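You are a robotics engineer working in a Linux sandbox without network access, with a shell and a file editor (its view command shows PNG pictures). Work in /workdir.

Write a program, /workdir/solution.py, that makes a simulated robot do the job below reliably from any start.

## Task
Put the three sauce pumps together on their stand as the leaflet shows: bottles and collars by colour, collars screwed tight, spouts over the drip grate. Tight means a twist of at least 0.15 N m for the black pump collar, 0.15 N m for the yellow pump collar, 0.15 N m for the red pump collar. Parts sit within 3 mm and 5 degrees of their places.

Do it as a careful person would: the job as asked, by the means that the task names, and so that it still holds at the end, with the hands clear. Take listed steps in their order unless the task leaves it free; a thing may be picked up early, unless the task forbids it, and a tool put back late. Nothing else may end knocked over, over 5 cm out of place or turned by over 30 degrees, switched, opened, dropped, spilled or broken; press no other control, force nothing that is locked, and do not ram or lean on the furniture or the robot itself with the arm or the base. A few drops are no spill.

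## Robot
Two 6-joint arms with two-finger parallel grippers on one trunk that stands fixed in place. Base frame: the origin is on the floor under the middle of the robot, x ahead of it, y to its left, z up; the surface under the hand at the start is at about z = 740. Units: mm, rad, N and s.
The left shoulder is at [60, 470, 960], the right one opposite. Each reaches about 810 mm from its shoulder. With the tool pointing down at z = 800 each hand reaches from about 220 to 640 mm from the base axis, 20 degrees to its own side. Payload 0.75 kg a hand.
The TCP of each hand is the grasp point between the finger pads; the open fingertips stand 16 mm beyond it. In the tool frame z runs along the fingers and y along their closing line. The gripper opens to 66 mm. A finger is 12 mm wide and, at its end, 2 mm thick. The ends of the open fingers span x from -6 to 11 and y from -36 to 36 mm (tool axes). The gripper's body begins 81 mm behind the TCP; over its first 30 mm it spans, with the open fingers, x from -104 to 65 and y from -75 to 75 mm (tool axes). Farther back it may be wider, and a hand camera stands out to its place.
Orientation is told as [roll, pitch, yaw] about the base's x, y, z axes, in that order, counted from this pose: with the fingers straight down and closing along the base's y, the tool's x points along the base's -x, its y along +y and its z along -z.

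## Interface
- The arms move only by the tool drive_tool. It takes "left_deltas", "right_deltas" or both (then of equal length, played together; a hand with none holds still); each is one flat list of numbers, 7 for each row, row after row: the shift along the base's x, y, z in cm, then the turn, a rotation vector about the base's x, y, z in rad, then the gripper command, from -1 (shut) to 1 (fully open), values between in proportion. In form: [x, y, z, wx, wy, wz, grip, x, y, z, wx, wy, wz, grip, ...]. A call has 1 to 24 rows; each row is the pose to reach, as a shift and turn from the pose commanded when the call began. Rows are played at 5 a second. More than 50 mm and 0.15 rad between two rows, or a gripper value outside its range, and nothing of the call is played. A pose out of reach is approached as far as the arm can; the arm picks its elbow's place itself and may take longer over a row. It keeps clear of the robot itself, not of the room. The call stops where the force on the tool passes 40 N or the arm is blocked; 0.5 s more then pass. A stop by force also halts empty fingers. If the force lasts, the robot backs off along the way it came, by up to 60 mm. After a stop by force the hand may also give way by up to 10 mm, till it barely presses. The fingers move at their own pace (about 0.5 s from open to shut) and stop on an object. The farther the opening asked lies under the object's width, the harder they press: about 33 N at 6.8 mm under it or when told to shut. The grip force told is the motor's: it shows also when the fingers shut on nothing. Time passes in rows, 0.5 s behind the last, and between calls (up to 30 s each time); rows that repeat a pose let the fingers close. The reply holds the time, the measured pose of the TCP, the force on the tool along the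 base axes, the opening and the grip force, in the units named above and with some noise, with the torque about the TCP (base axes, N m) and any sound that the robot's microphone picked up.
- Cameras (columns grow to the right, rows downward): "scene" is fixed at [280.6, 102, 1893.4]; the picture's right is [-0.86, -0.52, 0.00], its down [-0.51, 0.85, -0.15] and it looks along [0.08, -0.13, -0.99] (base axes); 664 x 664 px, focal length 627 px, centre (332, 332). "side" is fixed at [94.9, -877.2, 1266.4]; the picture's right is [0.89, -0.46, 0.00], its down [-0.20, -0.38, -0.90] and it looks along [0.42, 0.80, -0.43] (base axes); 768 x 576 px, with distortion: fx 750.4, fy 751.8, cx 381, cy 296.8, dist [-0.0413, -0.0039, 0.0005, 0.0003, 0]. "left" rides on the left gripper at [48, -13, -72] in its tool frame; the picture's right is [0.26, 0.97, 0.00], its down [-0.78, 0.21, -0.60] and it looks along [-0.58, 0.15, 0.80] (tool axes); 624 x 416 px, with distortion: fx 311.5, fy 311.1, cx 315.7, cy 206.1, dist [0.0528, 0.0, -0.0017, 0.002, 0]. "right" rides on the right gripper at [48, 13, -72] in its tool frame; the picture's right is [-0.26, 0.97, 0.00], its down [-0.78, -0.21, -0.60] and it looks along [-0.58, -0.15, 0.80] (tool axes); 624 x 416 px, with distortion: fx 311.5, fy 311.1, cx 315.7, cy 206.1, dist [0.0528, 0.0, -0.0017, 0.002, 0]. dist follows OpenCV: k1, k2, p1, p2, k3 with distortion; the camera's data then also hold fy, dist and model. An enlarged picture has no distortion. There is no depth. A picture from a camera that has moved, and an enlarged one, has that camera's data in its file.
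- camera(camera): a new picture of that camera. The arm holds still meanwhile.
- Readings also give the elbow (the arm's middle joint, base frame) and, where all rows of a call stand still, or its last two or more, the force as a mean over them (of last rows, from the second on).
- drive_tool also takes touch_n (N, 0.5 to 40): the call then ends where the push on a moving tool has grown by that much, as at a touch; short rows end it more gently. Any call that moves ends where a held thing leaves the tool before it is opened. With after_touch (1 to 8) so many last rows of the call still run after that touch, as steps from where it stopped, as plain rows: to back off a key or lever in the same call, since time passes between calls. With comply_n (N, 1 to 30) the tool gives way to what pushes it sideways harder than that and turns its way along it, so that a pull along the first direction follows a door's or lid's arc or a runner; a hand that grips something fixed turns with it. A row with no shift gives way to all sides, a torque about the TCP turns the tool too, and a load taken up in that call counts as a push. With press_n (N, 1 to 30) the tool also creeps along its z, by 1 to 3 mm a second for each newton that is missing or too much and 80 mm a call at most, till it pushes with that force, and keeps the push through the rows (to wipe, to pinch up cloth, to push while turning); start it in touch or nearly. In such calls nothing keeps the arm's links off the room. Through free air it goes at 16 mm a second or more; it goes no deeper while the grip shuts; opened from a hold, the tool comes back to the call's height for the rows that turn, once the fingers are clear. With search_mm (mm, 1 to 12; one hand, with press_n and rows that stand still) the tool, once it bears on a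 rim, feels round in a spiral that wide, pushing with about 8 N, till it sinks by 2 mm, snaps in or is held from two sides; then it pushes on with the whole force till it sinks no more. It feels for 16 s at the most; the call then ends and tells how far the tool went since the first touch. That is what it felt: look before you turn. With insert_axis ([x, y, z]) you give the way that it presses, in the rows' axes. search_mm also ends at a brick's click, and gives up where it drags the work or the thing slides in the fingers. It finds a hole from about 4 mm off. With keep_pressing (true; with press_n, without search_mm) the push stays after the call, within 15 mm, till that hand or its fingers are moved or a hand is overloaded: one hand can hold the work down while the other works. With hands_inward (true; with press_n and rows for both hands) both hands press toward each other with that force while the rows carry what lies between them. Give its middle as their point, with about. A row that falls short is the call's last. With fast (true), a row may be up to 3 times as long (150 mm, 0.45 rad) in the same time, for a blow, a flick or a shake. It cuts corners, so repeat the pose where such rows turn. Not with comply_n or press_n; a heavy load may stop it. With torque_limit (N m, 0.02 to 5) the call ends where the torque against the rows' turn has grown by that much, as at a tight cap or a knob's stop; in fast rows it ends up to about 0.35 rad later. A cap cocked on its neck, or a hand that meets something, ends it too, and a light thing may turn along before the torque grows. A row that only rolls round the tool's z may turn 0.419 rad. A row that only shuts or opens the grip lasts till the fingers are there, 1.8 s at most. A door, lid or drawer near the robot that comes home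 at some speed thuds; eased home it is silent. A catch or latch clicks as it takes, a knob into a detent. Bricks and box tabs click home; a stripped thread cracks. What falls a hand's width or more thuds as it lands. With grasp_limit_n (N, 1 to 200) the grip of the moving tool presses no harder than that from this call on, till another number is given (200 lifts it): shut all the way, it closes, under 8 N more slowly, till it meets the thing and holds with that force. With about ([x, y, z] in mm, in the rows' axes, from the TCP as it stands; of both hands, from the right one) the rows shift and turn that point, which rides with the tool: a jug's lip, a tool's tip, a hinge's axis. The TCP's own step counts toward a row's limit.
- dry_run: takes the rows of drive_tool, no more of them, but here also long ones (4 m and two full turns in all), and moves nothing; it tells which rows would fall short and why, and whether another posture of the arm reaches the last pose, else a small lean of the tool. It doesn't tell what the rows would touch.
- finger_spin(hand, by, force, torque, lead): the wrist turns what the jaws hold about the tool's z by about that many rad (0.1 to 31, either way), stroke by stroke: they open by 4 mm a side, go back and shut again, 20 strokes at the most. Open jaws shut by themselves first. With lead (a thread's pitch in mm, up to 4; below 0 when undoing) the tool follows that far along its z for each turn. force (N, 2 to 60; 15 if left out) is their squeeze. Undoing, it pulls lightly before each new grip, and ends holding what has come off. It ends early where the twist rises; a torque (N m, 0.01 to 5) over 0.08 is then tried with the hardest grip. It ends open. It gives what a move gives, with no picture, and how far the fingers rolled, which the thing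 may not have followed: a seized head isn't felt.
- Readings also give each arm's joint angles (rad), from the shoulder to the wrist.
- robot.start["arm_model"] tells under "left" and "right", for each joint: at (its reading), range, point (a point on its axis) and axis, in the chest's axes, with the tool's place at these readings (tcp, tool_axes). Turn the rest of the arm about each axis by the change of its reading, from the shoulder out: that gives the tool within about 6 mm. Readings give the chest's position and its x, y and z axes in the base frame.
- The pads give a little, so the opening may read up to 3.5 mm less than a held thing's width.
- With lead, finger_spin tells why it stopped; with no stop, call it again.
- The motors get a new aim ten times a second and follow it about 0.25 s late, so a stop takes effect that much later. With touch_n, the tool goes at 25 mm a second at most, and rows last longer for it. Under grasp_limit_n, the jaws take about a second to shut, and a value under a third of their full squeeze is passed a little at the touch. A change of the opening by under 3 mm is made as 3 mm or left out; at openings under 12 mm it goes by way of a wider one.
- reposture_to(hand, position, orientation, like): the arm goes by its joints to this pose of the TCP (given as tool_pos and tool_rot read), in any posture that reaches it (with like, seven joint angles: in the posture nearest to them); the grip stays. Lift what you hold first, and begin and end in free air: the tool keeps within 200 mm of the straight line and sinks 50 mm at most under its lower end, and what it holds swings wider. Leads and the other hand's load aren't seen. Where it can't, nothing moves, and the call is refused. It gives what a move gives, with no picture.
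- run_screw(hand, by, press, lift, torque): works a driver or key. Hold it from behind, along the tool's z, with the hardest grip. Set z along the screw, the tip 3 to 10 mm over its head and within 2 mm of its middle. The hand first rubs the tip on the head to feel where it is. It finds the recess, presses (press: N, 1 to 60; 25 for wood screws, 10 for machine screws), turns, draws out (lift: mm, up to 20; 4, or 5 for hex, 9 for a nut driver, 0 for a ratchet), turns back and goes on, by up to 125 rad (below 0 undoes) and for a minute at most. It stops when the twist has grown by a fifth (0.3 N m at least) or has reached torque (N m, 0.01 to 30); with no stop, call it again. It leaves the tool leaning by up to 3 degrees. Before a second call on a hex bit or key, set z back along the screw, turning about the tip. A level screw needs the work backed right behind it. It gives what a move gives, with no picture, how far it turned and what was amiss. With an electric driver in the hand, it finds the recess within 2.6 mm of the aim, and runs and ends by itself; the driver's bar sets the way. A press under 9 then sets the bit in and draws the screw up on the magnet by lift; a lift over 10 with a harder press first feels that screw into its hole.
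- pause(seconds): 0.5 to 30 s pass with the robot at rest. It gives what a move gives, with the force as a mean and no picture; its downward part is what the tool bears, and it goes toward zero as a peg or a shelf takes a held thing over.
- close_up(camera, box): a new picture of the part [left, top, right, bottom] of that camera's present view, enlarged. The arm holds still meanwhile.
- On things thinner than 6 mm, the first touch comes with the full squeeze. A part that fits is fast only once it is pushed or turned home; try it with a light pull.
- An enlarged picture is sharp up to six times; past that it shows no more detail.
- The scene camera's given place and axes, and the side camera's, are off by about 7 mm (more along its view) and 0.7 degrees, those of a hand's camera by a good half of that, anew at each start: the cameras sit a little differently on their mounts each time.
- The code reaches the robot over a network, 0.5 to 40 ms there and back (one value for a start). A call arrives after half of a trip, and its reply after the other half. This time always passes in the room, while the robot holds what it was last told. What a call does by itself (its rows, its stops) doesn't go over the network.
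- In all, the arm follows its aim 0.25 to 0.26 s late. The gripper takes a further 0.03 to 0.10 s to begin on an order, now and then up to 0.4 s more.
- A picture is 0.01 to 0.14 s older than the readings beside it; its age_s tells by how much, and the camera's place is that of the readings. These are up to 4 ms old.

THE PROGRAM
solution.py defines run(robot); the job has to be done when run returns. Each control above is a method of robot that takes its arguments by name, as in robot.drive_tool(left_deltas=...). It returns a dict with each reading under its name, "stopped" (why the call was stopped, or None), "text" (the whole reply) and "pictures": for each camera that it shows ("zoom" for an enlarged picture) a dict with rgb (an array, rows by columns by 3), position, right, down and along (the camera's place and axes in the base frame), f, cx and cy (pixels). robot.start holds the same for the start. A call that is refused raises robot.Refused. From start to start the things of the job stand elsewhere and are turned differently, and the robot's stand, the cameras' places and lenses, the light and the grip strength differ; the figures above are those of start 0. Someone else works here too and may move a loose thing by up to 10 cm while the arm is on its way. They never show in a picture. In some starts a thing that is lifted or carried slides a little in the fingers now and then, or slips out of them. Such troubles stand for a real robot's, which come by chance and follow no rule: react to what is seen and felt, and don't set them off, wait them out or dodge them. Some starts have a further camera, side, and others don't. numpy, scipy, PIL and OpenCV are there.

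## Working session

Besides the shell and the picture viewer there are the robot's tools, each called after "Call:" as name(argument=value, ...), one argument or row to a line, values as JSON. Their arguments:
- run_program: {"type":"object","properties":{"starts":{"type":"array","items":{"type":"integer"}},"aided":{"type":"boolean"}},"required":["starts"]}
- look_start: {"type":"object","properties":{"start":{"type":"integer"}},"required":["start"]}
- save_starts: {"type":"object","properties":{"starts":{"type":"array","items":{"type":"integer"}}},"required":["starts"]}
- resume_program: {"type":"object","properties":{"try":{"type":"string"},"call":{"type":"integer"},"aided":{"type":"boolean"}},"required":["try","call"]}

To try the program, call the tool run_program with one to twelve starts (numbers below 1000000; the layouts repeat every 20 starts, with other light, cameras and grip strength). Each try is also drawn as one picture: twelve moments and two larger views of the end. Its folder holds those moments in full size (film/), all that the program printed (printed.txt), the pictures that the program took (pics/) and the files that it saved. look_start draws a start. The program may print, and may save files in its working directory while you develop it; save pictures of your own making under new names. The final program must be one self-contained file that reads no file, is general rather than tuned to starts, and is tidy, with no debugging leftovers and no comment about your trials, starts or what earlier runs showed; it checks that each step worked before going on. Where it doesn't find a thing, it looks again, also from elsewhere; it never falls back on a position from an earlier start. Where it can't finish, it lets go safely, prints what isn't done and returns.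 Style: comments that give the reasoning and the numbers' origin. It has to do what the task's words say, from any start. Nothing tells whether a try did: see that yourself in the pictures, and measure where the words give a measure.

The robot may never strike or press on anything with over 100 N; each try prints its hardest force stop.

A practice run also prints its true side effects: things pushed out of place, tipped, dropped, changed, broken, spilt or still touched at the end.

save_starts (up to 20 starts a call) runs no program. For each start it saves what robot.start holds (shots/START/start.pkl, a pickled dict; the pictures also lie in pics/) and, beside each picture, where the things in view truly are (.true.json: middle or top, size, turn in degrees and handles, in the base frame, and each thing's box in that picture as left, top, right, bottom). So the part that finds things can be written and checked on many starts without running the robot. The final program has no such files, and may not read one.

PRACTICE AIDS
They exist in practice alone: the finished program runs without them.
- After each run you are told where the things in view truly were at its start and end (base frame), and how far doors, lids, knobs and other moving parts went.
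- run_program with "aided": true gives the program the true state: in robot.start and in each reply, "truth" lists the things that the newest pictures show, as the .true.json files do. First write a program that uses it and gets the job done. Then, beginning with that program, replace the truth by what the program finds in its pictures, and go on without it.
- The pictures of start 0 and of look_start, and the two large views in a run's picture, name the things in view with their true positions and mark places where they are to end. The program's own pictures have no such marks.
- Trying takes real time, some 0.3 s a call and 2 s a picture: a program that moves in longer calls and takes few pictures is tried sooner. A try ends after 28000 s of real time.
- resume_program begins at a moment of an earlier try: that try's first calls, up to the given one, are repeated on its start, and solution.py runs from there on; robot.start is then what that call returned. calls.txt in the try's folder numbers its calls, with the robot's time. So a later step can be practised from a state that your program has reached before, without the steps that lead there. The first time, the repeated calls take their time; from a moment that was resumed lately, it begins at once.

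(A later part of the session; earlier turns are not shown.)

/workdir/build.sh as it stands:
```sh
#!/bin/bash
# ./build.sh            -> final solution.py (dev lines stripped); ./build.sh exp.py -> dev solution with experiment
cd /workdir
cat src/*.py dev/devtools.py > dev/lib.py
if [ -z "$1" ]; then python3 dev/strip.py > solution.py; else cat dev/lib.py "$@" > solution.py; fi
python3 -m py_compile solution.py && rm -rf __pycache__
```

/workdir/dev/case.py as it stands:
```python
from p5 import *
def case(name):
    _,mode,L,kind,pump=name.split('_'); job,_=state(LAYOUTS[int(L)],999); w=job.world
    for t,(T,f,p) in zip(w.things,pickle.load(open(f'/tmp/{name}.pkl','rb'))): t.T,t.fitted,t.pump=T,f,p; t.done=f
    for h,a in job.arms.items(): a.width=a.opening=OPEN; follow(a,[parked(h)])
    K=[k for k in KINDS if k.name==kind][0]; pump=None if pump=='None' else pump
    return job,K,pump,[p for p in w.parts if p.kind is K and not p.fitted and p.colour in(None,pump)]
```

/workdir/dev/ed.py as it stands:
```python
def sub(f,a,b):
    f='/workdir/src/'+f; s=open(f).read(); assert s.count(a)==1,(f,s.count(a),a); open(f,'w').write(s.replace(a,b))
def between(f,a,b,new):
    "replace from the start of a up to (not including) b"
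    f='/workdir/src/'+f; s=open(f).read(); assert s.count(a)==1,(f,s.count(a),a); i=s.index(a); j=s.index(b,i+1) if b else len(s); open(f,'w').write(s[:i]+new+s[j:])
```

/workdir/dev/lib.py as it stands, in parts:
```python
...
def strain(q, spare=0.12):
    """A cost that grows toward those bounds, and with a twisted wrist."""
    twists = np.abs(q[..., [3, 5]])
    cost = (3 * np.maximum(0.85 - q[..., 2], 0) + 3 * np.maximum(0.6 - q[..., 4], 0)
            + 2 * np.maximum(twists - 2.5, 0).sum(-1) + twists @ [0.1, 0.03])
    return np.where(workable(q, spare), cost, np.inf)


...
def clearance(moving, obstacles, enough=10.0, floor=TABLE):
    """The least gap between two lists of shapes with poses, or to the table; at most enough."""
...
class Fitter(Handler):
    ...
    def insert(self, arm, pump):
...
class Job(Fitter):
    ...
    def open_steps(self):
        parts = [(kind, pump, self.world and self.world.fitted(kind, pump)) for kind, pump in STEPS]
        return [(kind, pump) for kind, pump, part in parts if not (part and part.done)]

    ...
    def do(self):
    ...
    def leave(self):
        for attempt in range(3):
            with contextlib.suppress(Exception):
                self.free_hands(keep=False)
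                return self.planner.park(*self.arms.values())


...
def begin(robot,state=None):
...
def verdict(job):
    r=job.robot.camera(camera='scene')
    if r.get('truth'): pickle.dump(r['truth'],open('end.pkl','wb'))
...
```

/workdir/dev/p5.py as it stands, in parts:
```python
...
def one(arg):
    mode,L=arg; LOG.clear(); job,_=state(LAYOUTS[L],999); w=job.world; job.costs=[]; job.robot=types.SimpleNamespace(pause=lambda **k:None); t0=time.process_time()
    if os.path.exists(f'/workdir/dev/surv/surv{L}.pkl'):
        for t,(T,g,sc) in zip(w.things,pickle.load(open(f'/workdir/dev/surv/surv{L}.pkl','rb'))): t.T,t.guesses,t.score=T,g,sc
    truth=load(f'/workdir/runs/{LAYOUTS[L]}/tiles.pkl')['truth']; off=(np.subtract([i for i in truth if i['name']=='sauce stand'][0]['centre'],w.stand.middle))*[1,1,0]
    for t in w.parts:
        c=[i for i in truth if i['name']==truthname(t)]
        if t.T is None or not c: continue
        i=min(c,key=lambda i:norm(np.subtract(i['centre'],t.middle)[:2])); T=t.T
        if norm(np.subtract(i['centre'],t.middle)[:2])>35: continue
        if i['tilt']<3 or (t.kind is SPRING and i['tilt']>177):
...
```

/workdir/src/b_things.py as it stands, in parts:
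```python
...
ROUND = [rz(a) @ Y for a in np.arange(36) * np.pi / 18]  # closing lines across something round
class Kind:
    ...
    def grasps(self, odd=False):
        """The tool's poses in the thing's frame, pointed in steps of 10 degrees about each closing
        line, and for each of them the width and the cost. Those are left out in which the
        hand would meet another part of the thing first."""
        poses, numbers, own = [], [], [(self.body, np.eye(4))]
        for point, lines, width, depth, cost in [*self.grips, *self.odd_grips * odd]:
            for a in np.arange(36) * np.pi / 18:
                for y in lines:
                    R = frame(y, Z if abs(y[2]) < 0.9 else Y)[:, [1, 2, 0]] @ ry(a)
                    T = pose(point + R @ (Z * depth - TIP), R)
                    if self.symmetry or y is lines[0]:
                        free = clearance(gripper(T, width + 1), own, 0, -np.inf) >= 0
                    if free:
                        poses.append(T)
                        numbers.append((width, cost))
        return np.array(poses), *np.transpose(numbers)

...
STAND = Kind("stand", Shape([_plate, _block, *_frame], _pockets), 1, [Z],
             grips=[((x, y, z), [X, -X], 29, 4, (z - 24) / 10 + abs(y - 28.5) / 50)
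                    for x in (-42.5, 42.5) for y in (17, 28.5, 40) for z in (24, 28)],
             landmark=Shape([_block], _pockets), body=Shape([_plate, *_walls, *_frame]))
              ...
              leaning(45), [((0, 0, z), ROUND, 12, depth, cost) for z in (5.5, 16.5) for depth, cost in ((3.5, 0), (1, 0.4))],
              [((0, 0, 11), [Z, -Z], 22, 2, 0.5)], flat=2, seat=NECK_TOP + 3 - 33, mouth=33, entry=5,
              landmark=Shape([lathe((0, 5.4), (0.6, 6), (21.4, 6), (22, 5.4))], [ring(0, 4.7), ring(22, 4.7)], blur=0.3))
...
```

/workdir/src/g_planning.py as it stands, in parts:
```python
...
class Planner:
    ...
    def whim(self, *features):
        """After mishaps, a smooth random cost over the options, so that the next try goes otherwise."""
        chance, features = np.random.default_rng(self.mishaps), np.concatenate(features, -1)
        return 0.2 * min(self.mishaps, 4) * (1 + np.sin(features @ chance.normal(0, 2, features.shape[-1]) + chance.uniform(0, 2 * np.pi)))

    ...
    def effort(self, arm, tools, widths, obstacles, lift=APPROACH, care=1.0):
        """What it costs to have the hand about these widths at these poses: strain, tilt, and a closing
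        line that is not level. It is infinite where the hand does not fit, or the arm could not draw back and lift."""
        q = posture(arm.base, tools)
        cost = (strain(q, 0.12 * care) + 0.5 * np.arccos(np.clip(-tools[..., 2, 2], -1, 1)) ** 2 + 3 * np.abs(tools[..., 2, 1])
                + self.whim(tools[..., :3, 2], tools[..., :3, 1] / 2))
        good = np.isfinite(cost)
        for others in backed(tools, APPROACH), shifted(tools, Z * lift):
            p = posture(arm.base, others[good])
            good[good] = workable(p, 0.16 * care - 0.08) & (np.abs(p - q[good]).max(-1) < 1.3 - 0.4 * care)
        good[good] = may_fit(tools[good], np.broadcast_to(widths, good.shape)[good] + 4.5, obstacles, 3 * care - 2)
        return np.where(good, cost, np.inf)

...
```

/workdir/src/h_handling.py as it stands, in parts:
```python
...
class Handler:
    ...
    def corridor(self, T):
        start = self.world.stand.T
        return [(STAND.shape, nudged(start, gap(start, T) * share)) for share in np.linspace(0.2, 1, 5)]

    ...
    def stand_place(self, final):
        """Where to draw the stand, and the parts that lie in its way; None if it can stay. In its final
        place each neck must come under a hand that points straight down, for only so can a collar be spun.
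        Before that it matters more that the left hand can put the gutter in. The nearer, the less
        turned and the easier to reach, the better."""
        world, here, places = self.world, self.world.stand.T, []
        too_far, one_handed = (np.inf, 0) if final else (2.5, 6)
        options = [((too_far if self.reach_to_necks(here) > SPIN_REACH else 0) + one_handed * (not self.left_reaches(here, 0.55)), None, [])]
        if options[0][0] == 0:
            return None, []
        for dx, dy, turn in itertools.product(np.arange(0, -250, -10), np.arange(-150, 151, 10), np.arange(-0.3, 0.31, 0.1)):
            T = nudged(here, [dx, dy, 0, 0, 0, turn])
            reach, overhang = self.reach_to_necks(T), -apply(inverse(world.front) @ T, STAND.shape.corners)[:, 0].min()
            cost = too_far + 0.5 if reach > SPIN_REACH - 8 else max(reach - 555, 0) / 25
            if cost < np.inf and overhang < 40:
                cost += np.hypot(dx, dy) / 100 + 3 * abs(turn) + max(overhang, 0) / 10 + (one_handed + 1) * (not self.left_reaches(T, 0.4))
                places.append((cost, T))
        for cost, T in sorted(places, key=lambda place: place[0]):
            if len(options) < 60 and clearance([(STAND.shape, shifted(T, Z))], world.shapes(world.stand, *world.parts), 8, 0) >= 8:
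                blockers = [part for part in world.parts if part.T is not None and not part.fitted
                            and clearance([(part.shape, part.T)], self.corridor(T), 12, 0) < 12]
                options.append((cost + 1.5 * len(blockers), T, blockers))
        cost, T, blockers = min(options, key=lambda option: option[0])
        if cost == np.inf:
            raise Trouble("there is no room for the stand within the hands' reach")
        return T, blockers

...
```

```bash
cd /workdir; cat > /tmp/e1.py <<'E'
import sys; sys.path.insert(0,'/workdir/dev')
from ed import *
sub('b_things.py','if self.symmetry or y is lines[0]:','if self.symmetry or lines is not ROUND or y is lines[0]:  # else it is the same all round')
sub('b_things.py','[((0, 0, 11), [Z, -Z], 22, 2, 0.5)], flat=2','[((0, 0, 11), [Z, -Z], 22, 2, 0.5), ((0, 0, 11), ROUND, 12, 1, 0.3)], flat=2')
sub('g_planning.py','strain(q, 0.12 * care)','strain(q, 0.16 * care - 0.04)')
sub('h_handling.py','''                blockers = [part for part in world.parts if part.T is not None and not part.fitted
                            and clearance([(part.shape, part.T)], self.corridor(T), 12, 0) < 12]
                options.append((cost + 1.5 * len(blockers), T, blockers))
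''','''                blockers = [part for part, room in rooms.items() if clearance([(part.shape, part.T)], self.corridor(T), room, 0) < room]
                options.append((cost + 1.5 * len(blockers) + self.planner.whim(T[:2, 3] / 40), T, blockers))
''')
sub('h_handling.py','''        for cost, T in sorted(places, key=lambda place: place[0]):
''','''        # A part is to be passed at 12 mm; or if it is nearer already, at a little more than now.
        rooms = {part: 2 + clearance([(part.shape, part.T)], [(STAND.shape, here)], 10, 0)
                 for part in world.parts if part.T is not None and not part.fitted}
        for cost, T in sorted(places, key=lambda place: place[0]):
''')
E
python3 /tmp/e1.py; ./build.sh dev/j1.py; TRIES=2 timeout 570 python3 dev/p5.py 0 9 19 11 12 13 15 18 17 2>&1 | cut -c1-400
```

```text
9 stand [504.  36.] -90 44s reach 552 [(2.3, 'head'), (2.5, 'spring')] stand[-140, 20]['head']; re head; r>[651,-470]-; stand[-140, 20]; leg
19 stand [417. 151.] -35 72s reach 561 [(5.2, 'barrel'), (5.7, 'barrel')] re barrel; r>[516,-368]-; re barrel; askew30; r>[491,-368]-; re barrel; rim; r>[666,-343]-; re spring; r>[340,56]|; re head; rim; r>[516,-368]-
11 stand [502. -10.] -90 29s reach 552 [(2.2, 'head'), (3.5, 'barrel')] stand[-140, 40]; leg
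12 stand [491. -10.] 23 50s reach 551 [(4.0, 'head'), (7.8, 'head')] stand[-100, 40]; leg; re barrel; r>[443,-95]-; re barrel; r>[468,-95]-; re head; r>[443,-95]-
13 stand [532.  97.] -92 42s reach 561 [(5.0, 'yellow bottle'), (5.5, 'barrel')] stand[-160, 10]; leg; re yellow bottle; askew7; l>[571,154]|; re barrel; rim; r>[498,-420]-; re barrel; !no hand can take the barrel as it lies; re barrel; askew21; r>[598,-420]-
15 stand [504. -14.] -90 29s reach 555 [(2.1, 'barrel'), (2.1, 'head')] stand[-120, -30]['head']; re head; r>[599,-502]-; stand[-120, -30]; leg
18 stand [486.  15.] 18 34s reach 558 [(2.1, 'black bottle'), (5.1, 'head')] stand[-80, 30]; leg; re black bottle; l>[374,337]-; re barrel; r>[471,-88]-
17 stand [478. -16.] -92 50s reach 554 [(3.0, 'barrel'), (4.3, 'barrel')] stand[-100, -20]; leg; re barrel; r>[590,-524]-; re barrel; rim; r>[490,-523]-; re spring; r>[517,-123]|
```

```bash
cd /workdir; cat > dev/j1.py <<'E'
_note2=note; _troubles=[]
def note(*w):
    _note2(*w)
    if w and w[0]=='TROUBLE':
        _troubles.append(str(w[2]))
        if not isinstance(w[2],Trouble) or len(_troubles)>22 or _troubles[-7:].count(str(w[2]))>5: raise KeyboardInterrupt
def run(robot):
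    job,_=begin(robot)
    try: job.do()
    except (Trouble,KeyboardInterrupt) as t: _note2('GIVEUP',t)
    job.leave(); note('END',[(k.name,p) for k,p in job.open_steps()]); verdict(job)
E
./build.sh dev/j1.py; cat dev/lg.sh
```

```text
#!/bin/bash
# dev/lg.sh RUN from to [width] : compact log between two call numbers
awk -v a=$2 -v b=$3 '{n=substr($1,2)+0; if ($1 ~ /^\[/) keep=(n>=a && n<=b); if (keep) print}' /workdir/runs/$1/log.txt | grep -v -e '  register' -e '  locate' -e '  base' -e '  both' -e '  resync' -e '  miss' -e '  seated' | sed -e 's/ t[0-9]* c[0-9]*\]/]/' -e 's/  */ /g' | cut -c1-${4:-150}
```

Call:
run_program(
  starts=[82,89,90,93,96,98],
  aided=true,
)

```text
start 82: the program ran to its end; ended at 1506 s after 1059 calls; force stops 3, the hardest at 40 N; side effects: pumps bottle0 is still touched; pumps collar0 is still touched; picture: runs/052_start82/film.png
truly, at the start (base frame, mm): sauce stand middle [479.0, -11.0, 757.0], turned -103.0 degrees; black sauce bottle middle [772.0, 269.0, 791.0], turned -49.0 degrees; pump barrel middle [649.0, -342.0, 753.0], turned -104.0 degrees; pump spring middle [316.0, -282.0, 759.0], turned -121.0 degrees; pump head middle [385.0, -240.0, 757.0], turned -108.0 degrees; yellow sauce bottle middle [603.0, 197.0, 799.0], turned 119.0 degrees; pump barrel middle [626.0, -229.0, 757.0], turned -109.0 degrees; pump spring middle [276.0, -240.0, 746.0], turned 84.0 degrees; pump head middle [381.0, -395.0, 757.0], turned 67.0 degrees; red sauce bottle middle [546.0, 380.0, 799.0], turned -87.0 degrees; pump barrel middle [637.0, -432.0, 752.0], turned 157.0 degrees; pump spring middle [414.0, -300.0, 759.0], turned 104.0 degrees; pump head middle [456.0, -420.0, 777.0], turned -88.0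 degrees; drip gutter middle [395.0, 287.0, 756.0], turned -87.0 degrees; drip grate middle [311.0, 246.0, 758.0], turned 107.0 degrees; black pump collar middle [470.0, 206.0, 760.0], turned -87.0 degrees
truly, at the end (base frame, mm): sauce stand middle [366.0, -26.0, 757.0], turned -104.0 degrees; black sauce bottle middle [428.0, -28.0, 1071.0], turned -78.0 degrees; pump barrel middle [426.0, -29.0, 1079.0], turned 5.0 degrees; pump spring middle [393.0, -33.0, 829.0], turned -105.0 degrees; pump head middle [385.0, -240.0, 757.0], turned -108.0 degrees; yellow sauce bottle middle [394.0, -33.0, 797.0], turned 166.0 degrees; pump barrel middle [393.0, -33.0, 804.0], turned 59.0 degrees; pump spring middle [375.0, -115.0, 829.0], turned -167.0 degrees; pump head middle [381.0, -395.0, 757.0], turned 66.0 degrees; red sauce bottle middle [374.0, -115.0, 797.0], turned -14.0 degrees; pump barrel middle [374.0, -116.0, 804.0], turned -66.0 degrees; pump spring middle [419.0, -33.0, 1102.0], turned -175.0 degrees; pump head middle [456.0, -420.0, 777.0], turned -88.0 degrees; drip gutter middle [324.0, -16.0, 754.0], turned -104.0 degrees; drip grate middle [323.0, -15.0, 770.0], turned 76.0 degrees; black pump collar middle [414.0, -35.0, 1121.0], turned -139.0 degrees
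fit_part: the grate is not down in its place
fit_part: the yellow collar is not down in its place
fit_part: no hand can take the yellow collar as it lies
fit_part: no hand can take the yellow collar as it lies
fit_part: stopped in row 8 (left hand): the force on the tool passed its limit at 40 N (the readings are from after the stop); the commanded pose is now the measured one
fit_part: the left arm cannot go straight to [395. -35. 883.]
fit_part: the left arm cannot go straight to [394. -35. 883.]
fit_part: the yellow collar cannot be set down as it is held
fit_part: stopped in row 14 (left hand): the force on the tool passed its limit at 40 N (the readings are from after the stop); the commanded pose is now the measured one
fit_part: the left arm fell short
fit_part: the yellow collar cannot be set down as it is held
fit_part: the left arm fell short
fit_part: the left arm fell short
fit_part: the left arm fell short
fit_part: the left arm fell short
fit_part: stopped in row 4 (left hand): the force on the tool passed its limit at 40 N (the readings are from after the stop); the commanded pose is now the measured one
fit_part: the yellow collar cannot be set down as it is held

start 89: the program ran to its end; ended at 2015 s after 1445 calls; force stops 0; side effects: none; picture: runs/052_start89/film.png
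truly, at the start (base frame, mm): sauce stand middle [500.0, 40.0, 757.0], turned -90.0 degrees; black sauce bottle middle [624.0, 328.0, 799.0], turned -89.0 degrees; pump barrel middle [607.0, -208.0, 757.0], turned -7.0 degrees; pump spring middle [430.0, -107.0, 746.0], turned 179.0 degrees; pump head middle [389.0, -370.0, 750.0], turned -177.0 degrees; yellow sauce bottle middle [624.0, 245.0, 799.0], turned 163.0 degrees; pump barrel middle [614.0, -324.0, 757.0], turned -105.0 degrees; pump spring middle [302.0, -130.0, 759.0], turned 64.0 degrees; pump head middle [375.0, -217.0, 757.0], turned 122.0 degrees; red sauce bottle middle [667.0, 446.0, 795.0], turned -135.0 degrees; pump barrel middle [637.0, -263.0, 753.0], turned -63.0 degrees; pump spring middle [315.0, -181.0, 759.0], turned 87.0 degrees; pump head middle [389.0, -60.0, 747.0], turned -107.0 degrees; drip gutter middle [420.0, 444.0, 756.0], turned 90.0 degrees; drip grate middle [352.0, 345.0, 758.0], turned -90.0 degrees; black pump collar middle [421.0, 256.0, 760.0], turned 92.0 degrees
truly, at the end (base frame, mm): sauce stand middle [358.0, 67.0, 757.0], turned -89.0 degrees; black sauce bottle middle [386.0, 152.0, 797.0], turned -90.0 degrees; pump barrel middle [385.0, 152.0, 804.0], turned 90.0 degrees; pump spring middle [389.0, -17.0, 829.0], turned 138.0 degrees; pump head middle [358.0, -19.0, 867.0], turned -88.0 degrees; yellow sauce bottle middle [387.0, 67.0, 797.0], turned 90.0 degrees; pump barrel middle [389.0, -17.0, 804.0], turned 180.0 degrees; pump spring middle [386.0, 153.0, 829.0], turned 101.0 degrees; pump head middle [357.0, 66.0, 868.0], turned -88.0 degrees; red sauce bottle middle [389.0, -18.0, 797.0], turned -179.0 degrees; pump barrel middle [387.0,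 68.0, 804.0], turned 151.0 degrees; pump spring middle [387.0, 68.0, 829.0], turned -29.0 degrees; pump head middle [355.0, 152.0, 868.0], turned -89.0 degrees; drip gutter middle [316.0, 65.0, 754.0], turned 91.0 degrees; drip grate middle [316.0, 65.0, 767.0], turned 91.0 degrees; black pump collar middle [386.0, 152.0, 849.0], turned 101.0 degrees
fit_part: the gutter is not down in its place
fit_part: the fingers slipped off the collar
fit_part: the fingers slipped off the collar

start 90: the program ran to its end; ended at 1564 s after 1129 calls; force stops 2, the hardest at 40 N; side effects: none; picture: runs/052_start90/film.png
truly, at the start (base frame, mm): sauce stand middle [437.0, 41.0, 757.0], turned -125.0 degrees; black sauce bottle middle [597.0, 331.0, 799.0], turned 86.0 degrees; pump barrel middle [607.0, -383.0, 757.0], turned 180.0 degrees; pump spring middle [437.0, -298.0, 759.0], turned -129.0 degrees; pump head middle [466.0, -178.0, 777.0], turned -89.0 degrees; yellow sauce bottle middle [619.0, 212.0, 799.0], turned 134.0 degrees; pump barrel middle [596.0, -261.0, 757.0], turned 175.0 degrees; pump spring middle [349.0, -324.0, 759.0], turned -84.0 degrees; pump head middle [449.0, -231.0, 755.0], turned -141.0 degrees; red sauce bottle middle [545.0, 448.0, 799.0], turned 103.0 degrees; pump barrel middle [649.0, -214.0, 753.0], turned 135.0 degrees; pump spring middle [300.0, -324.0, 751.0], turned -9.0 degrees; pump head middle [464.0, -421.0, 751.0], turned -39.0 degrees; drip gutter middle [422.0, 407.0, 756.0], turned -89.0 degrees; drip grate middle [343.0, 340.0, 758.0], turned -90.0 degrees; black pump collar middle [430.0, 243.0, 760.0], turned 20.0 degrees
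truly, at the end (base frame, mm): sauce stand middle [380.0, 55.0, 757.0], turned -125.0 degrees; black sauce bottle middle [340.0, 269.0, 775.0], turned -47.0 degrees; pump barrel middle [347.0, 276.0, 773.0], turned 129.0 degrees; pump spring middle [404.0, 38.0, 829.0], turned 57.0 degrees; pump head middle [466.0, -178.0, 777.0], turned -89.0 degrees; yellow sauce bottle middle [405.0, 38.0, 797.0], turned 145.0 degrees; pump barrel middle [405.0, 37.0, 804.0], turned 83.0 degrees; pump spring middle [355.0, -32.0, 829.0], turned -28.0 degrees; pump head middle [449.0, -231.0, 755.0], turned -141.0 degrees; red sauce bottle middle [356.0, -31.0, 797.0], turned 55.0 degrees; pump barrel middle [355.0, -31.0, 804.0], turned -122.0 degrees; pump spring middle [371.0, 298.0, 774.0], turned -59.0 degrees; pump head middle [464.0, -421.0, 751.0], turned -40.0 degrees; drip gutter middle [344.0, 79.0, 754.0], turned -125.0 degrees; drip grate middle [343.0, 79.0, 767.0], turned -125.0 degrees; black pump collar middle [389.0, 315.0, 766.0], turned -18.0 degrees
fit_part: the black bottle is not where it was
fit_part: the black collar is not where it was seen
fit_part: the black bottle is not where it was
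fit_part: the black collar cannot be set down as it is held
fit_part: the black bottle is not where it was
fit_part: the black collar cannot be put in as it is held
fit_part: the black bottle is not where it was
fit_part: the black bottle is not where it was
fit_part: the black bottle is not where it was
fit_part: stopped in row 8 (left hand): the force on the tool passed its limit at 40 N (the readings are from after the stop); the commanded pose is now the measured one
fit_part: the black bottle is not where it was
fit_part: the black bottle is not where it was
fit_part: stopped in row 11 (left hand): the force on the tool passed its limit at 40 N (the readings are from after the stop); the commanded pose is now the measured one
fit_part: the black bottle is not where it was
fit_part: the black bottle is not where it was
fit_part: no hand can take the black collar as it lies

start 93: the program ran to its end; ended at 882 s after 501 calls; force stops 0; side effects: none; picture: runs/052_start93/film.png
truly, at the start (base frame, mm): sauce stand middle [531.0, 98.0, 757.0], turned -92.0 degrees; black sauce bottle middle [701.0, 349.0, 795.0], turned 72.0 degrees; pump barrel middle [625.0, -129.0, 794.0], turned 164.0 degrees; pump spring middle [416.0, -86.0, 759.0], turned -179.0 degrees; pump head middle [537.0, -276.0, 759.0], turned 61.0 degrees; yellow sauce bottle middle [659.0, 192.0, 767.0], turned -95.0 degrees; pump barrel middle [671.0, -122.0, 752.0], turned 86.0 degrees; pump spring middle [360.0, -284.0, 759.0], turned -145.0 degrees; pump head middle [459.0, -237.0, 755.0], turned 1.0 degrees; red sauce bottle middle [615.0, 504.0, 799.0], turned -27.0 degrees; pump barrel middle [709.0, -269.0, 749.0], turned 5.0 degrees; pump spring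 middle [453.0, -170.0, 759.0], turned 160.0 degrees; pump head middle [373.0, -213.0, 753.0], turned -74.0 degrees; drip gutter middle [456.0, 441.0, 756.0], turned 93.0 degrees; drip grate middle [393.0, 390.0, 758.0], turned -90.0 degrees; black pump collar middle [519.0, 328.0, 760.0], turned 30.0 degrees
truly, at the end (base frame, mm): sauce stand middle [366.0, 111.0, 757.0], turned -91.0 degrees; black sauce bottle middle [397.0, 196.0, 797.0], turned 178.0 degrees; pump barrel middle [625.0, -129.0, 794.0], turned 164.0 degrees; pump spring middle [416.0, -86.0, 759.0], turned -179.0 degrees; pump head middle [537.0, -276.0, 759.0], turned 61.0 degrees; yellow sauce bottle middle [682.0, 108.0, 767.0], turned -95.0 degrees; pump barrel middle [671.0, -122.0, 752.0], turned 86.0 degrees; pump spring middle [360.0, -284.0, 759.0], turned -145.0 degrees; pump head middle [459.0, -237.0, 755.0], turned 1.0 degrees; red sauce bottle middle [615.0, 504.0, 799.0], turned -27.0 degrees; pump barrel middle [709.0, -269.0, 749.0], turned 5.0 degrees; pump spring middle [453.0, -170.0, 759.0], turned 160.0 degrees; pump head middle [373.0, -213.0, 753.0], turned -74.0 degrees; drip gutter middle [322.0, 112.0, 754.0], turned 89.0 degrees; drip grate middle [321.0, 113.0, 767.0], turned -91.0 degrees; black pump collar middle [519.0, 328.0, 760.0], turned 30.0 degrees
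fit_part: the yellow bottle is not where it was seen
fit_part: no hand can take the yellow bottle as it lies
fit_part: no hand can take the yellow bottle as it lies
fit_part: no hand can take the yellow bottle as it lies
fit_part: no hand can take the yellow bottle as it lies
fit_part: no hand can take the yellow bottle as it lies
fit_part: no hand can take the yellow bottle as it lies

start 96: the program ran to its end; ended at 2550 s after 1963 calls; force stops 0; side effects: none; picture: runs/052_start96/film.png
truly, at the start (base frame, mm): sauce stand middle [493.0, -74.0, 757.0], turned -15.0 degrees; black sauce bottle middle [656.0, 220.0, 799.0], turned 108.0 degrees; pump barrel middle [598.0, -403.0, 787.0], turned -60.0 degrees; pump spring middle [392.0, -409.0, 759.0], turned -177.0 degrees; pump head middle [524.0, -301.0, 755.0], turned -173.0 degrees; yellow sauce bottle middle [663.0, 99.0, 799.0], turned -179.0 degrees; pump barrel middle [745.0, -378.0, 749.0], turned 20.0 degrees; pump spring middle [345.0, -377.0, 751.0], turned -56.0 degrees; pump head middle [520.0, -359.0, 777.0], turned -93.0 degrees; red sauce bottle middle [770.0, 257.0, 791.0], turned -163.0 degrees; pump barrel middle [716.0, -442.0, 752.0], turned -93.0 degrees; pump spring middle [406.0, -305.0, 759.0], turned 127.0 degrees; pump head middle [453.0, -274.0, 757.0], turned -120.0 degrees; drip gutter middle [473.0, 227.0, 756.0], turned -90.0 degrees; drip grate middle [406.0, 228.0, 758.0], turned -90.0 degrees; black pump collar middle [552.0, 120.0, 760.0], turned -6.0 degrees
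truly, at the end (base frame, mm): sauce stand middle [412.0, -139.0, 757.0], turned -3.0 degrees; black sauce bottle middle [328.0, -105.0, 797.0], turned -3.0 degrees; pump barrel middle [328.0, -105.0, 804.0], turned -64.0 degrees; pump spring middle [413.0, -110.0, 829.0], turned -156.0 degrees; pump head middle [411.0, -140.0, 869.0], turned -4.0 degrees; yellow sauce bottle middle [413.0, -110.0, 797.0], turned 177.0 degrees; pump barrel middle [498.0, -114.0, 804.0], turned 37.0 degrees; pump spring middle [329.0, -105.0, 829.0], turned -13.0 degrees; pump head middle [328.0, -136.0, 868.0], turned -1.0 degrees; red sauce bottle middle [498.0, -114.0, 797.0], turned -3.0 degrees; pump barrel middle [413.0, -110.0, 804.0], turned -123.0 degrees; pump spring middle [497.0, -114.0, 829.0], turned -145.0 degrees; pump head middle [496.0, -144.0, 868.0], turned -3.0 degrees; drip gutter middle [409.0, -181.0, 754.0], turned 177.0 degrees; drip grate middle [408.0, -180.0, 767.0], turned 177.0 degrees; black pump collar middle [328.0, -105.0, 849.0], turned 0.0 degrees
prepare: the left arm fell short
fit_part: the gutter is not down in its place
fit_part: the fingers are held back 10 mm before the gutter
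fit_part: the fingers slipped off the collar

start 98: the program ran to its end; ended at 614 s after 475 calls; force stops 0; side effects: none; picture: runs/052_start98/film.png
truly, at the start (base frame, mm): sauce stand middle [484.0, 15.0, 757.0], turned 18.0 degrees; black sauce bottle middle [697.0, 341.0, 767.0], turned -89.0 degrees; pump barrel middle [625.0, -410.0, 757.0], turned -148.0 degrees; pump spring middle [308.0, -218.0, 759.0], turned 10.0 degrees; pump head middle [401.0, -386.0, 757.0], turned -108.0 degrees; yellow sauce bottle middle [564.0, 245.0, 799.0], turned 150.0 degrees; pump barrel middle [544.0, -150.0, 749.0], turned 69.0 degrees; pump spring middle [392.0, -131.0, 751.0], turned -16.0 degrees; pump head middle [317.0, -331.0, 753.0], turned 57.0 degrees; red sauce bottle middle [562.0, 389.0, 799.0], turned -89.0 degrees; pump barrel middle [661.0, -339.0, 749.0], turned 7.0 degrees; pump spring middle [477.0, -165.0, 751.0], turned 117.0 degrees; pump head middle [449.0, -281.0, 755.0], turned -174.0 degrees; drip gutter middle [409.0, 300.0, 756.0], turned -89.0 degrees; drip grate middle [342.0, 299.0, 758.0], turned -89.0 degrees; black pump collar middle [473.0, 177.0, 760.0], turned -59.0 degrees
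truly, at the end (base frame, mm): sauce stand middle [411.0, 61.0, 757.0], turned 18.0 degrees; black sauce bottle middle [697.0, 341.0, 767.0], turned -89.0 degrees; pump barrel middle [625.0, -410.0, 757.0], turned -148.0 degrees; pump spring middle [308.0, -218.0, 759.0], turned 10.0 degrees; pump head middle [401.0, -386.0, 757.0], turned -108.0 degrees; yellow sauce bottle middle [564.0, 245.0, 799.0], turned 150.0 degrees; pump barrel middle [544.0, -150.0, 749.0], turned 69.0 degrees; pump spring middle [392.0, -131.0, 751.0], turned -16.0 degrees; pump head middle [317.0, -331.0, 753.0], turned 57.0 degrees; red sauce bottle middle [562.0, 389.0, 799.0], turned -89.0 degrees; pump barrel middle [661.0, -339.0, 749.0], turned 7.0 degrees; pump spring middle [477.0, -165.0, 751.0], turned 117.0 degrees; pump head middle [449.0, -281.0, 755.0], turned -174.0 degrees; drip gutter middle [453.0, 31.0, 757.0], turned -162.0 degrees; drip grate middle [426.0, 23.0, 770.0], turned -162.0 degrees; black pump collar middle [473.0, 177.0, 760.0], turned -59.0 degrees
fit_part: the grate is not down in its place
fit_part: the grate is not down in its place
fit_part: the grate is not down in its place
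fit_part: the grate is not down in its place
fit_part: the grate is not down in its place
fit_part: the grate is not down in its place
```

```bash
cd /workdir && ls && wc -l src/*.py && cat dev/lg.sh && ls runs | tail -20
```

```text
build.sh
dev
old
pics
runs
shots
solution.py
src
start0
   185 src/a_geometry.py
   164 src/b_shapes.py
   140 src/b_things.py
   403 src/c_vision.py
   271 src/d_arm.py
   175 src/e_calibration.py
   267 src/f_world.py
   284 src/g_planning.py
   302 src/h_handling.py
   274 src/i_fitting.py
   230 src/j_job.py
  2695 total
#!/bin/bash
# dev/lg.sh RUN from to [width] : compact log between two call numbers
awk -v a=$2 -v b=$3 '{n=substr($1,2)+0; if ($1 ~ /^\[/) keep=(n>=a && n<=b); if (keep) print}' /workdir/runs/$1/log.txt | grep -v -e '  register' -e '  locate' -e '  base' -e '  both' -e '  resync' -e '  miss' -e '  seated' | sed -e 's/ t[0-9]* c[0-9]*\]/]/' -e 's/  */ /g' | cut -c1-${4:-150}
050_start46
050_start47
050_start48
050_start49
051_start60
051_start61
051_start62
051_start65
051_start67
051_start69
051_start73
051_start74
051_start75
051_start77
052_start82
052_start89
052_start90
052_start93
052_start96
052_start98
```

```bash
cd /workdir && cat src/j_job.py
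```

```text
# ---------------------------------------------------------------------------
# Screwing the collars, turning the spouts, and the job as a whole
# ---------------------------------------------------------------------------

ROLL = np.eye(6)[5]
TIGHT = 0.3  # N m as read: the 0.15 asked for, and as much again for the wrist's friction and the noise
STEPS = [(GUTTER, None), (GRATE, None), *itertools.product((BOTTLE, BARREL, SPRING, COLLAR, HEAD), POCKETS)]


def plumb(arm, point, roll, lean=0.0):
    """The posture that has the fingertips about a point, from straight above or pointed outward by so much."""
    R = rotation(np.cross(unit((point - arm.base) * [1, 1, 0]), Z) * lean) @ DOWN
    return np.r_[posture(arm.base, pose(point - R[:, 2] * TIP[2], R))[:5], roll]


class Job(Fitter):
    def nearer_arm(self, point, opening):
        """The arm to turn something there; the other one makes room."""
        arm = min(self.arms.values(), key=lambda arm: norm((point - arm.base_at_stand)[:2]))
        arm.base, arm.opening = arm.base_at_stand, opening
        self.planner.park(self.planner.other(arm))
        return arm

    # -- the collars ---------------------------------------------------------

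    def stroke(self, arm):
        """Roll the wrist through its range, following the thread down. It tells whether the collar
        came tight. Fingers that slip for long walk off the collar, so once the twist rises it goes
        by single rows; wrist, pads and bottle take up one such row with about 0.4 N m."""
        width, rising = arm.width, False
        while arm.q[5] < 2.3:
            step = 0.13 * (ROLL + np.linalg.solve(jacobian(arm.q), np.r_[Z * -PITCH / (2 * np.pi), 0, 0, 0]))
            if rising:
                arm.drive([arm.motors + arm.lag + 0.1 * ROLL] * 3)
            else:
                with contextlib.suppress(Trouble):
                    arm.drive(list(arm.motors + arm.lag + np.arange(1, 11)[:, None] * step), torque_limit=0.15)
            twist = arm.reply[arm.hand + "_torque"][2]
            note("   turn", rising, round(arm.q[5], 2), twist, arm.lag[5:], arm.width, bool(arm.reply["stopped"]))
            if arm.width < width - 2:
                raise Trouble("the fingers slipped off the collar")
            if rising and twist > TIGHT:
                return True
            rising = bool(arm.reply["stopped"]) or twist > 0.16
        return False

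    def screw(self, collar):
        """Screw a collar down that lies on its neck, looking at it before each stroke. One that lies
        cocked is levelled by fingers that close softly along its lean; then it drops onto the thread."""
        seat, hosts = self.world.seat(COLLAR, collar.pump), self.hosts(COLLAR, collar.pump)
        neck, tight, levellings = seat[:3, 3], False, 0
        arm = self.nearer_arm(neck, 54)
        self.planner.travel(arm, plumb(arm, neck + Z * (THREAD + 27), -2.6))
        for _ in range(10):
            pictures = self.pictures_of(collar, [(arm, None)], hosts, neck, neck, 55)
            T, score = self.locate(collar, pictures, *[(guess, [1.2, 1.2, 3], 3.3) for guess in (collar.T, shifted(seat, Z * THREAD))])
            note("check", "collar", round(score, 2), gap(seat, T) * [1, 1, 1, 57, 57, 57])
            if score < 0.25:
                if not collar.turned:
                    collar.lose()
                raise Trouble(f"the {collar.name} is not on its neck")
            collar.T, height, cocked = T, T[2, 3] - neck[2], angle(T[:3, 2], Z) > 0.13
            # A look from above tells the height to a few mm only; the turns that it took count too.
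            if tight and height < (5.5 if collar.turned > 9 else 2.5):
                collar.T, collar.done = seat, True
                return
            levellings += cocked
            if levellings > 2 and not collar.turned:
                collar.loose_at(T)
                raise Trouble(f"the {collar.name} lies cocked on its neck")
            roll = -2.6 + cocked * ((heading(arm.tool[:3, 1]) - heading(T[:3, 2]) + arm.q[5] + 2.6) % np.pi)
            arm.roll(roll)
            arm.close_in(forward(arm.base, plumb(arm, neck + Z * (np.clip(height, 0, THREAD + 3) + 7), roll)), stride=3)
            arm.grip(0, grasp_limit_n=3 if cocked else 17)
            tight = not cocked and 34 < arm.width < 38.2 and self.stroke(arm)
            collar.turned += (arm.q[5] - roll) * (arm.q[5] > roll + 0.1)
            arm.grip(54, grasp_limit_n=200)
            arm.rise(20)
            arm.make_sure()
        raise Trouble(f"the {collar.name} does not screw down")

    # -- the heads -----------------------------------------------------------

    def spout_turn(self, head):
        """The turn that brings a spout over the grate: the short way, unless another head is in that.
        The scene camera finds the cap first, and then the spout on its round about it."""
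        seat = self.world.seat(HEAD, head.pump)
        self.planner.park(*self.arms.values())
        picture = self.scene.picture(apply(seat, Z * 53), 85)
        T = fit(CAP, seat, [picture], freedom([3, 3, 0.1], 0.001))
        T = max((T @ pose(R=rz(a)) for a in np.arange(0, 2 * np.pi, 0.01)), key=lambda each: picture.agreement(SPOUT, each, [(CAP, T)]))
        T = polish(HEAD.shape, T, [picture], freedom([1, 1, 0.1], [0.03, 0.03, 0.02]))
        score, short = picture.agreement(SPOUT, T, [(CAP, T)]), wrap(heading(seat[:3, 0]) - heading(T[:3, 0]))
        note("check", "head", "spout", round(score, 2), round(np.degrees(short), 1))
        show("spout", [picture], [(HEAD.shape, T)])
        if score < 0.25:
            head.lose()
            raise Trouble(f"there is no head on the {head.pump} pump")
        head.T = seat @ pose(R=rz(-short))
        heads = [(part.shape, part.T) for part in self.world.parts if part.fitted and part.kind is HEAD and part is not head]
        free = all(clearance([(head.shape, seat @ pose(R=rz(-a)))], heads, 3) >= 3 for a in np.linspace(0, short, 25)[:-2])
        return short if free or abs(short) < 0.5 else short - np.sign(short) * 2 * np.pi

    def aim_spout(self, head):
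        """The head turns freely, so a light grip on its cap does, and the hand may lean a little where
        the arm would else be stretched."""
        seat, hosts = self.world.seat(HEAD, head.pump), self.hosts(HEAD, head.pump)
        cap = apply(seat, Z * 48)
        for _ in range(6):
            by = np.clip(self.spout_turn(head), -2.5, 2.5)
            if abs(by) < rad(1.8):
                head.done = True
                return
            arm = self.nearer_arm(cap, 50)
            lean = np.clip((norm((cap - arm.base)[:2]) - 550) / 200, 0, 0.13)
            roll = by / 2 + wrap(heading(forward(0, plumb(arm, cap, 0, lean))[:3, 1]) - heading(head.T[:3, 0]) - by / 2, np.pi)
            self.planner.travel(arm, plumb(arm, cap + Z * 22, roll, lean))
            T, score = self.locate(head, self.pictures_of(head, [(arm, None)], hosts, seat[:3, 3], cap, 70), (head.T, [1.2, 1.2, 3], 1.5))
            high = (T - seat)[2, 3] * (score > 0.25)
            arm.close_in(forward(arm.base, plumb(arm, cap + Z * high, roll, lean)), stride=3)
            arm.grip(0, grasp_limit_n=6)
            note("  cap", round(score, 2), round(high, 1), arm.width, round(lean, 2))
            if 23 < arm.width < 28:
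                arm.roll(arm.q[5] - by)
                head.T = turn_about(cap, rz(by)) @ head.T
            arm.grip(50, grasp_limit_n=200)
            arm.rise(25)
        raise Trouble(f"the spout of the {head.pump} pump does not stay over the grate")

    # -- the whole -----------------------------------------------------------

    def open_steps(self):
        parts = [(kind, pump, self.world and self.world.fitted(kind, pump)) for kind, pump in STEPS]
        return [(kind, pump) for kind, pump, part in parts if not (part and part.done)]

    def advance(self, kind, pump):
        """Do what comes next for this place."""
        part, holder = self.world.fitted(kind, pump), next((arm for arm in self.arms.values() if arm.load), None)
        if holder and holder.load.kind is kind and not part:
            self.insert(holder, pump)
        elif holder:
            self.put_aside(holder)
        elif not part:
            if STEPS.index((kind, pump)) <= 2:  # the first bottle ends all drawing
                self.place_stand(final=kind is BOTTLE)
            self.fetch(kind, pump)
        elif kind is COLLAR:
            self.screw(part)
        else:
            self.aim_spout(part)

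    def fit_part(self, kind, pump):
        for _ in range(8):
            if (kind, pump) not in self.open_steps():
                return
            self.advance(kind, pump)
        raise Trouble(f"the {kind.name} cannot be brought to its place")

    def free_hands(self, keep):
        """After a mishap: let go of what is fixed or gone, and set a part down unless it is to be kept."""
        for arm in self.arms.values():
            arm.read(self.robot.pause(seconds=0.5))
            if arm.load and arm.width <= EMPTY:
                arm.load.T = arm.carried
                arm.load.lose()
                arm.load = None
            if arm.load and arm.load.kind is STAND:
                self.let_go(arm)
            elif arm.load:
                self.lift(arm)
                if not keep:
                    self.put_aside(arm)
            elif arm.opening < 5:
                arm.grip(min(arm.width + 14, OPEN), grasp_limit_n=200)
                self.draw_back(arm)

    def persist(self, action, *arguments):
        """Try an action again after each mishap. What is held is first kept, then kept while stock
        is taken, and the third time set down to be taken anew."""
        for attempt in range(16):
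            try:
                if self.world:
                    self.planner.mishaps = attempt
                if self.world and attempt:
                    self.free_hands(keep=attempt % 3)
                    if attempt % 3 != 1 or not any(arm.load for arm in self.arms.values()):
                        self.survey()
                return action(*arguments)
            except Exception as error:
                print(f"{action.__name__}: {error}")
                note("TROUBLE", action.__name__, error)
        raise Trouble("it went wrong time after time")

    def review(self):
        """A head may have been turned while its neighbour was fitted."""
        for pump in POCKETS:
            head = self.world.fitted(HEAD, pump)
            if head and abs(self.spout_turn(head)) > rad(2.5):
                head.done = False

    def do(self):
        for action in self.prepare, self.take_stock:
            self.persist(action)
            checkpoint(self, action.__name__)
        for _ in range(3):
            for kind, pump in self.open_steps():
                self.persist(self.fit_part, kind, pump)
                checkpoint(self, f"{kind.name}-{pump}")
            self.persist(self.review)
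            if not self.open_steps():
                return

    def leave(self):
        for attempt in range(3):
                self.free_hands(keep=False)
                return self.planner.park(*self.arms.values())


def run(robot):
    job = Job(robot)
    try:
        job.do()
    except Trouble as trouble:
        print(f"Giving up: {trouble}.")
    job.leave()
    left = [kind.name + f" ({pump} pump)" * bool(pump) for kind, pump in job.open_steps()]
    print("Not done: " + ", ".join(left) if left else "The three pumps are together on their stand.")
```

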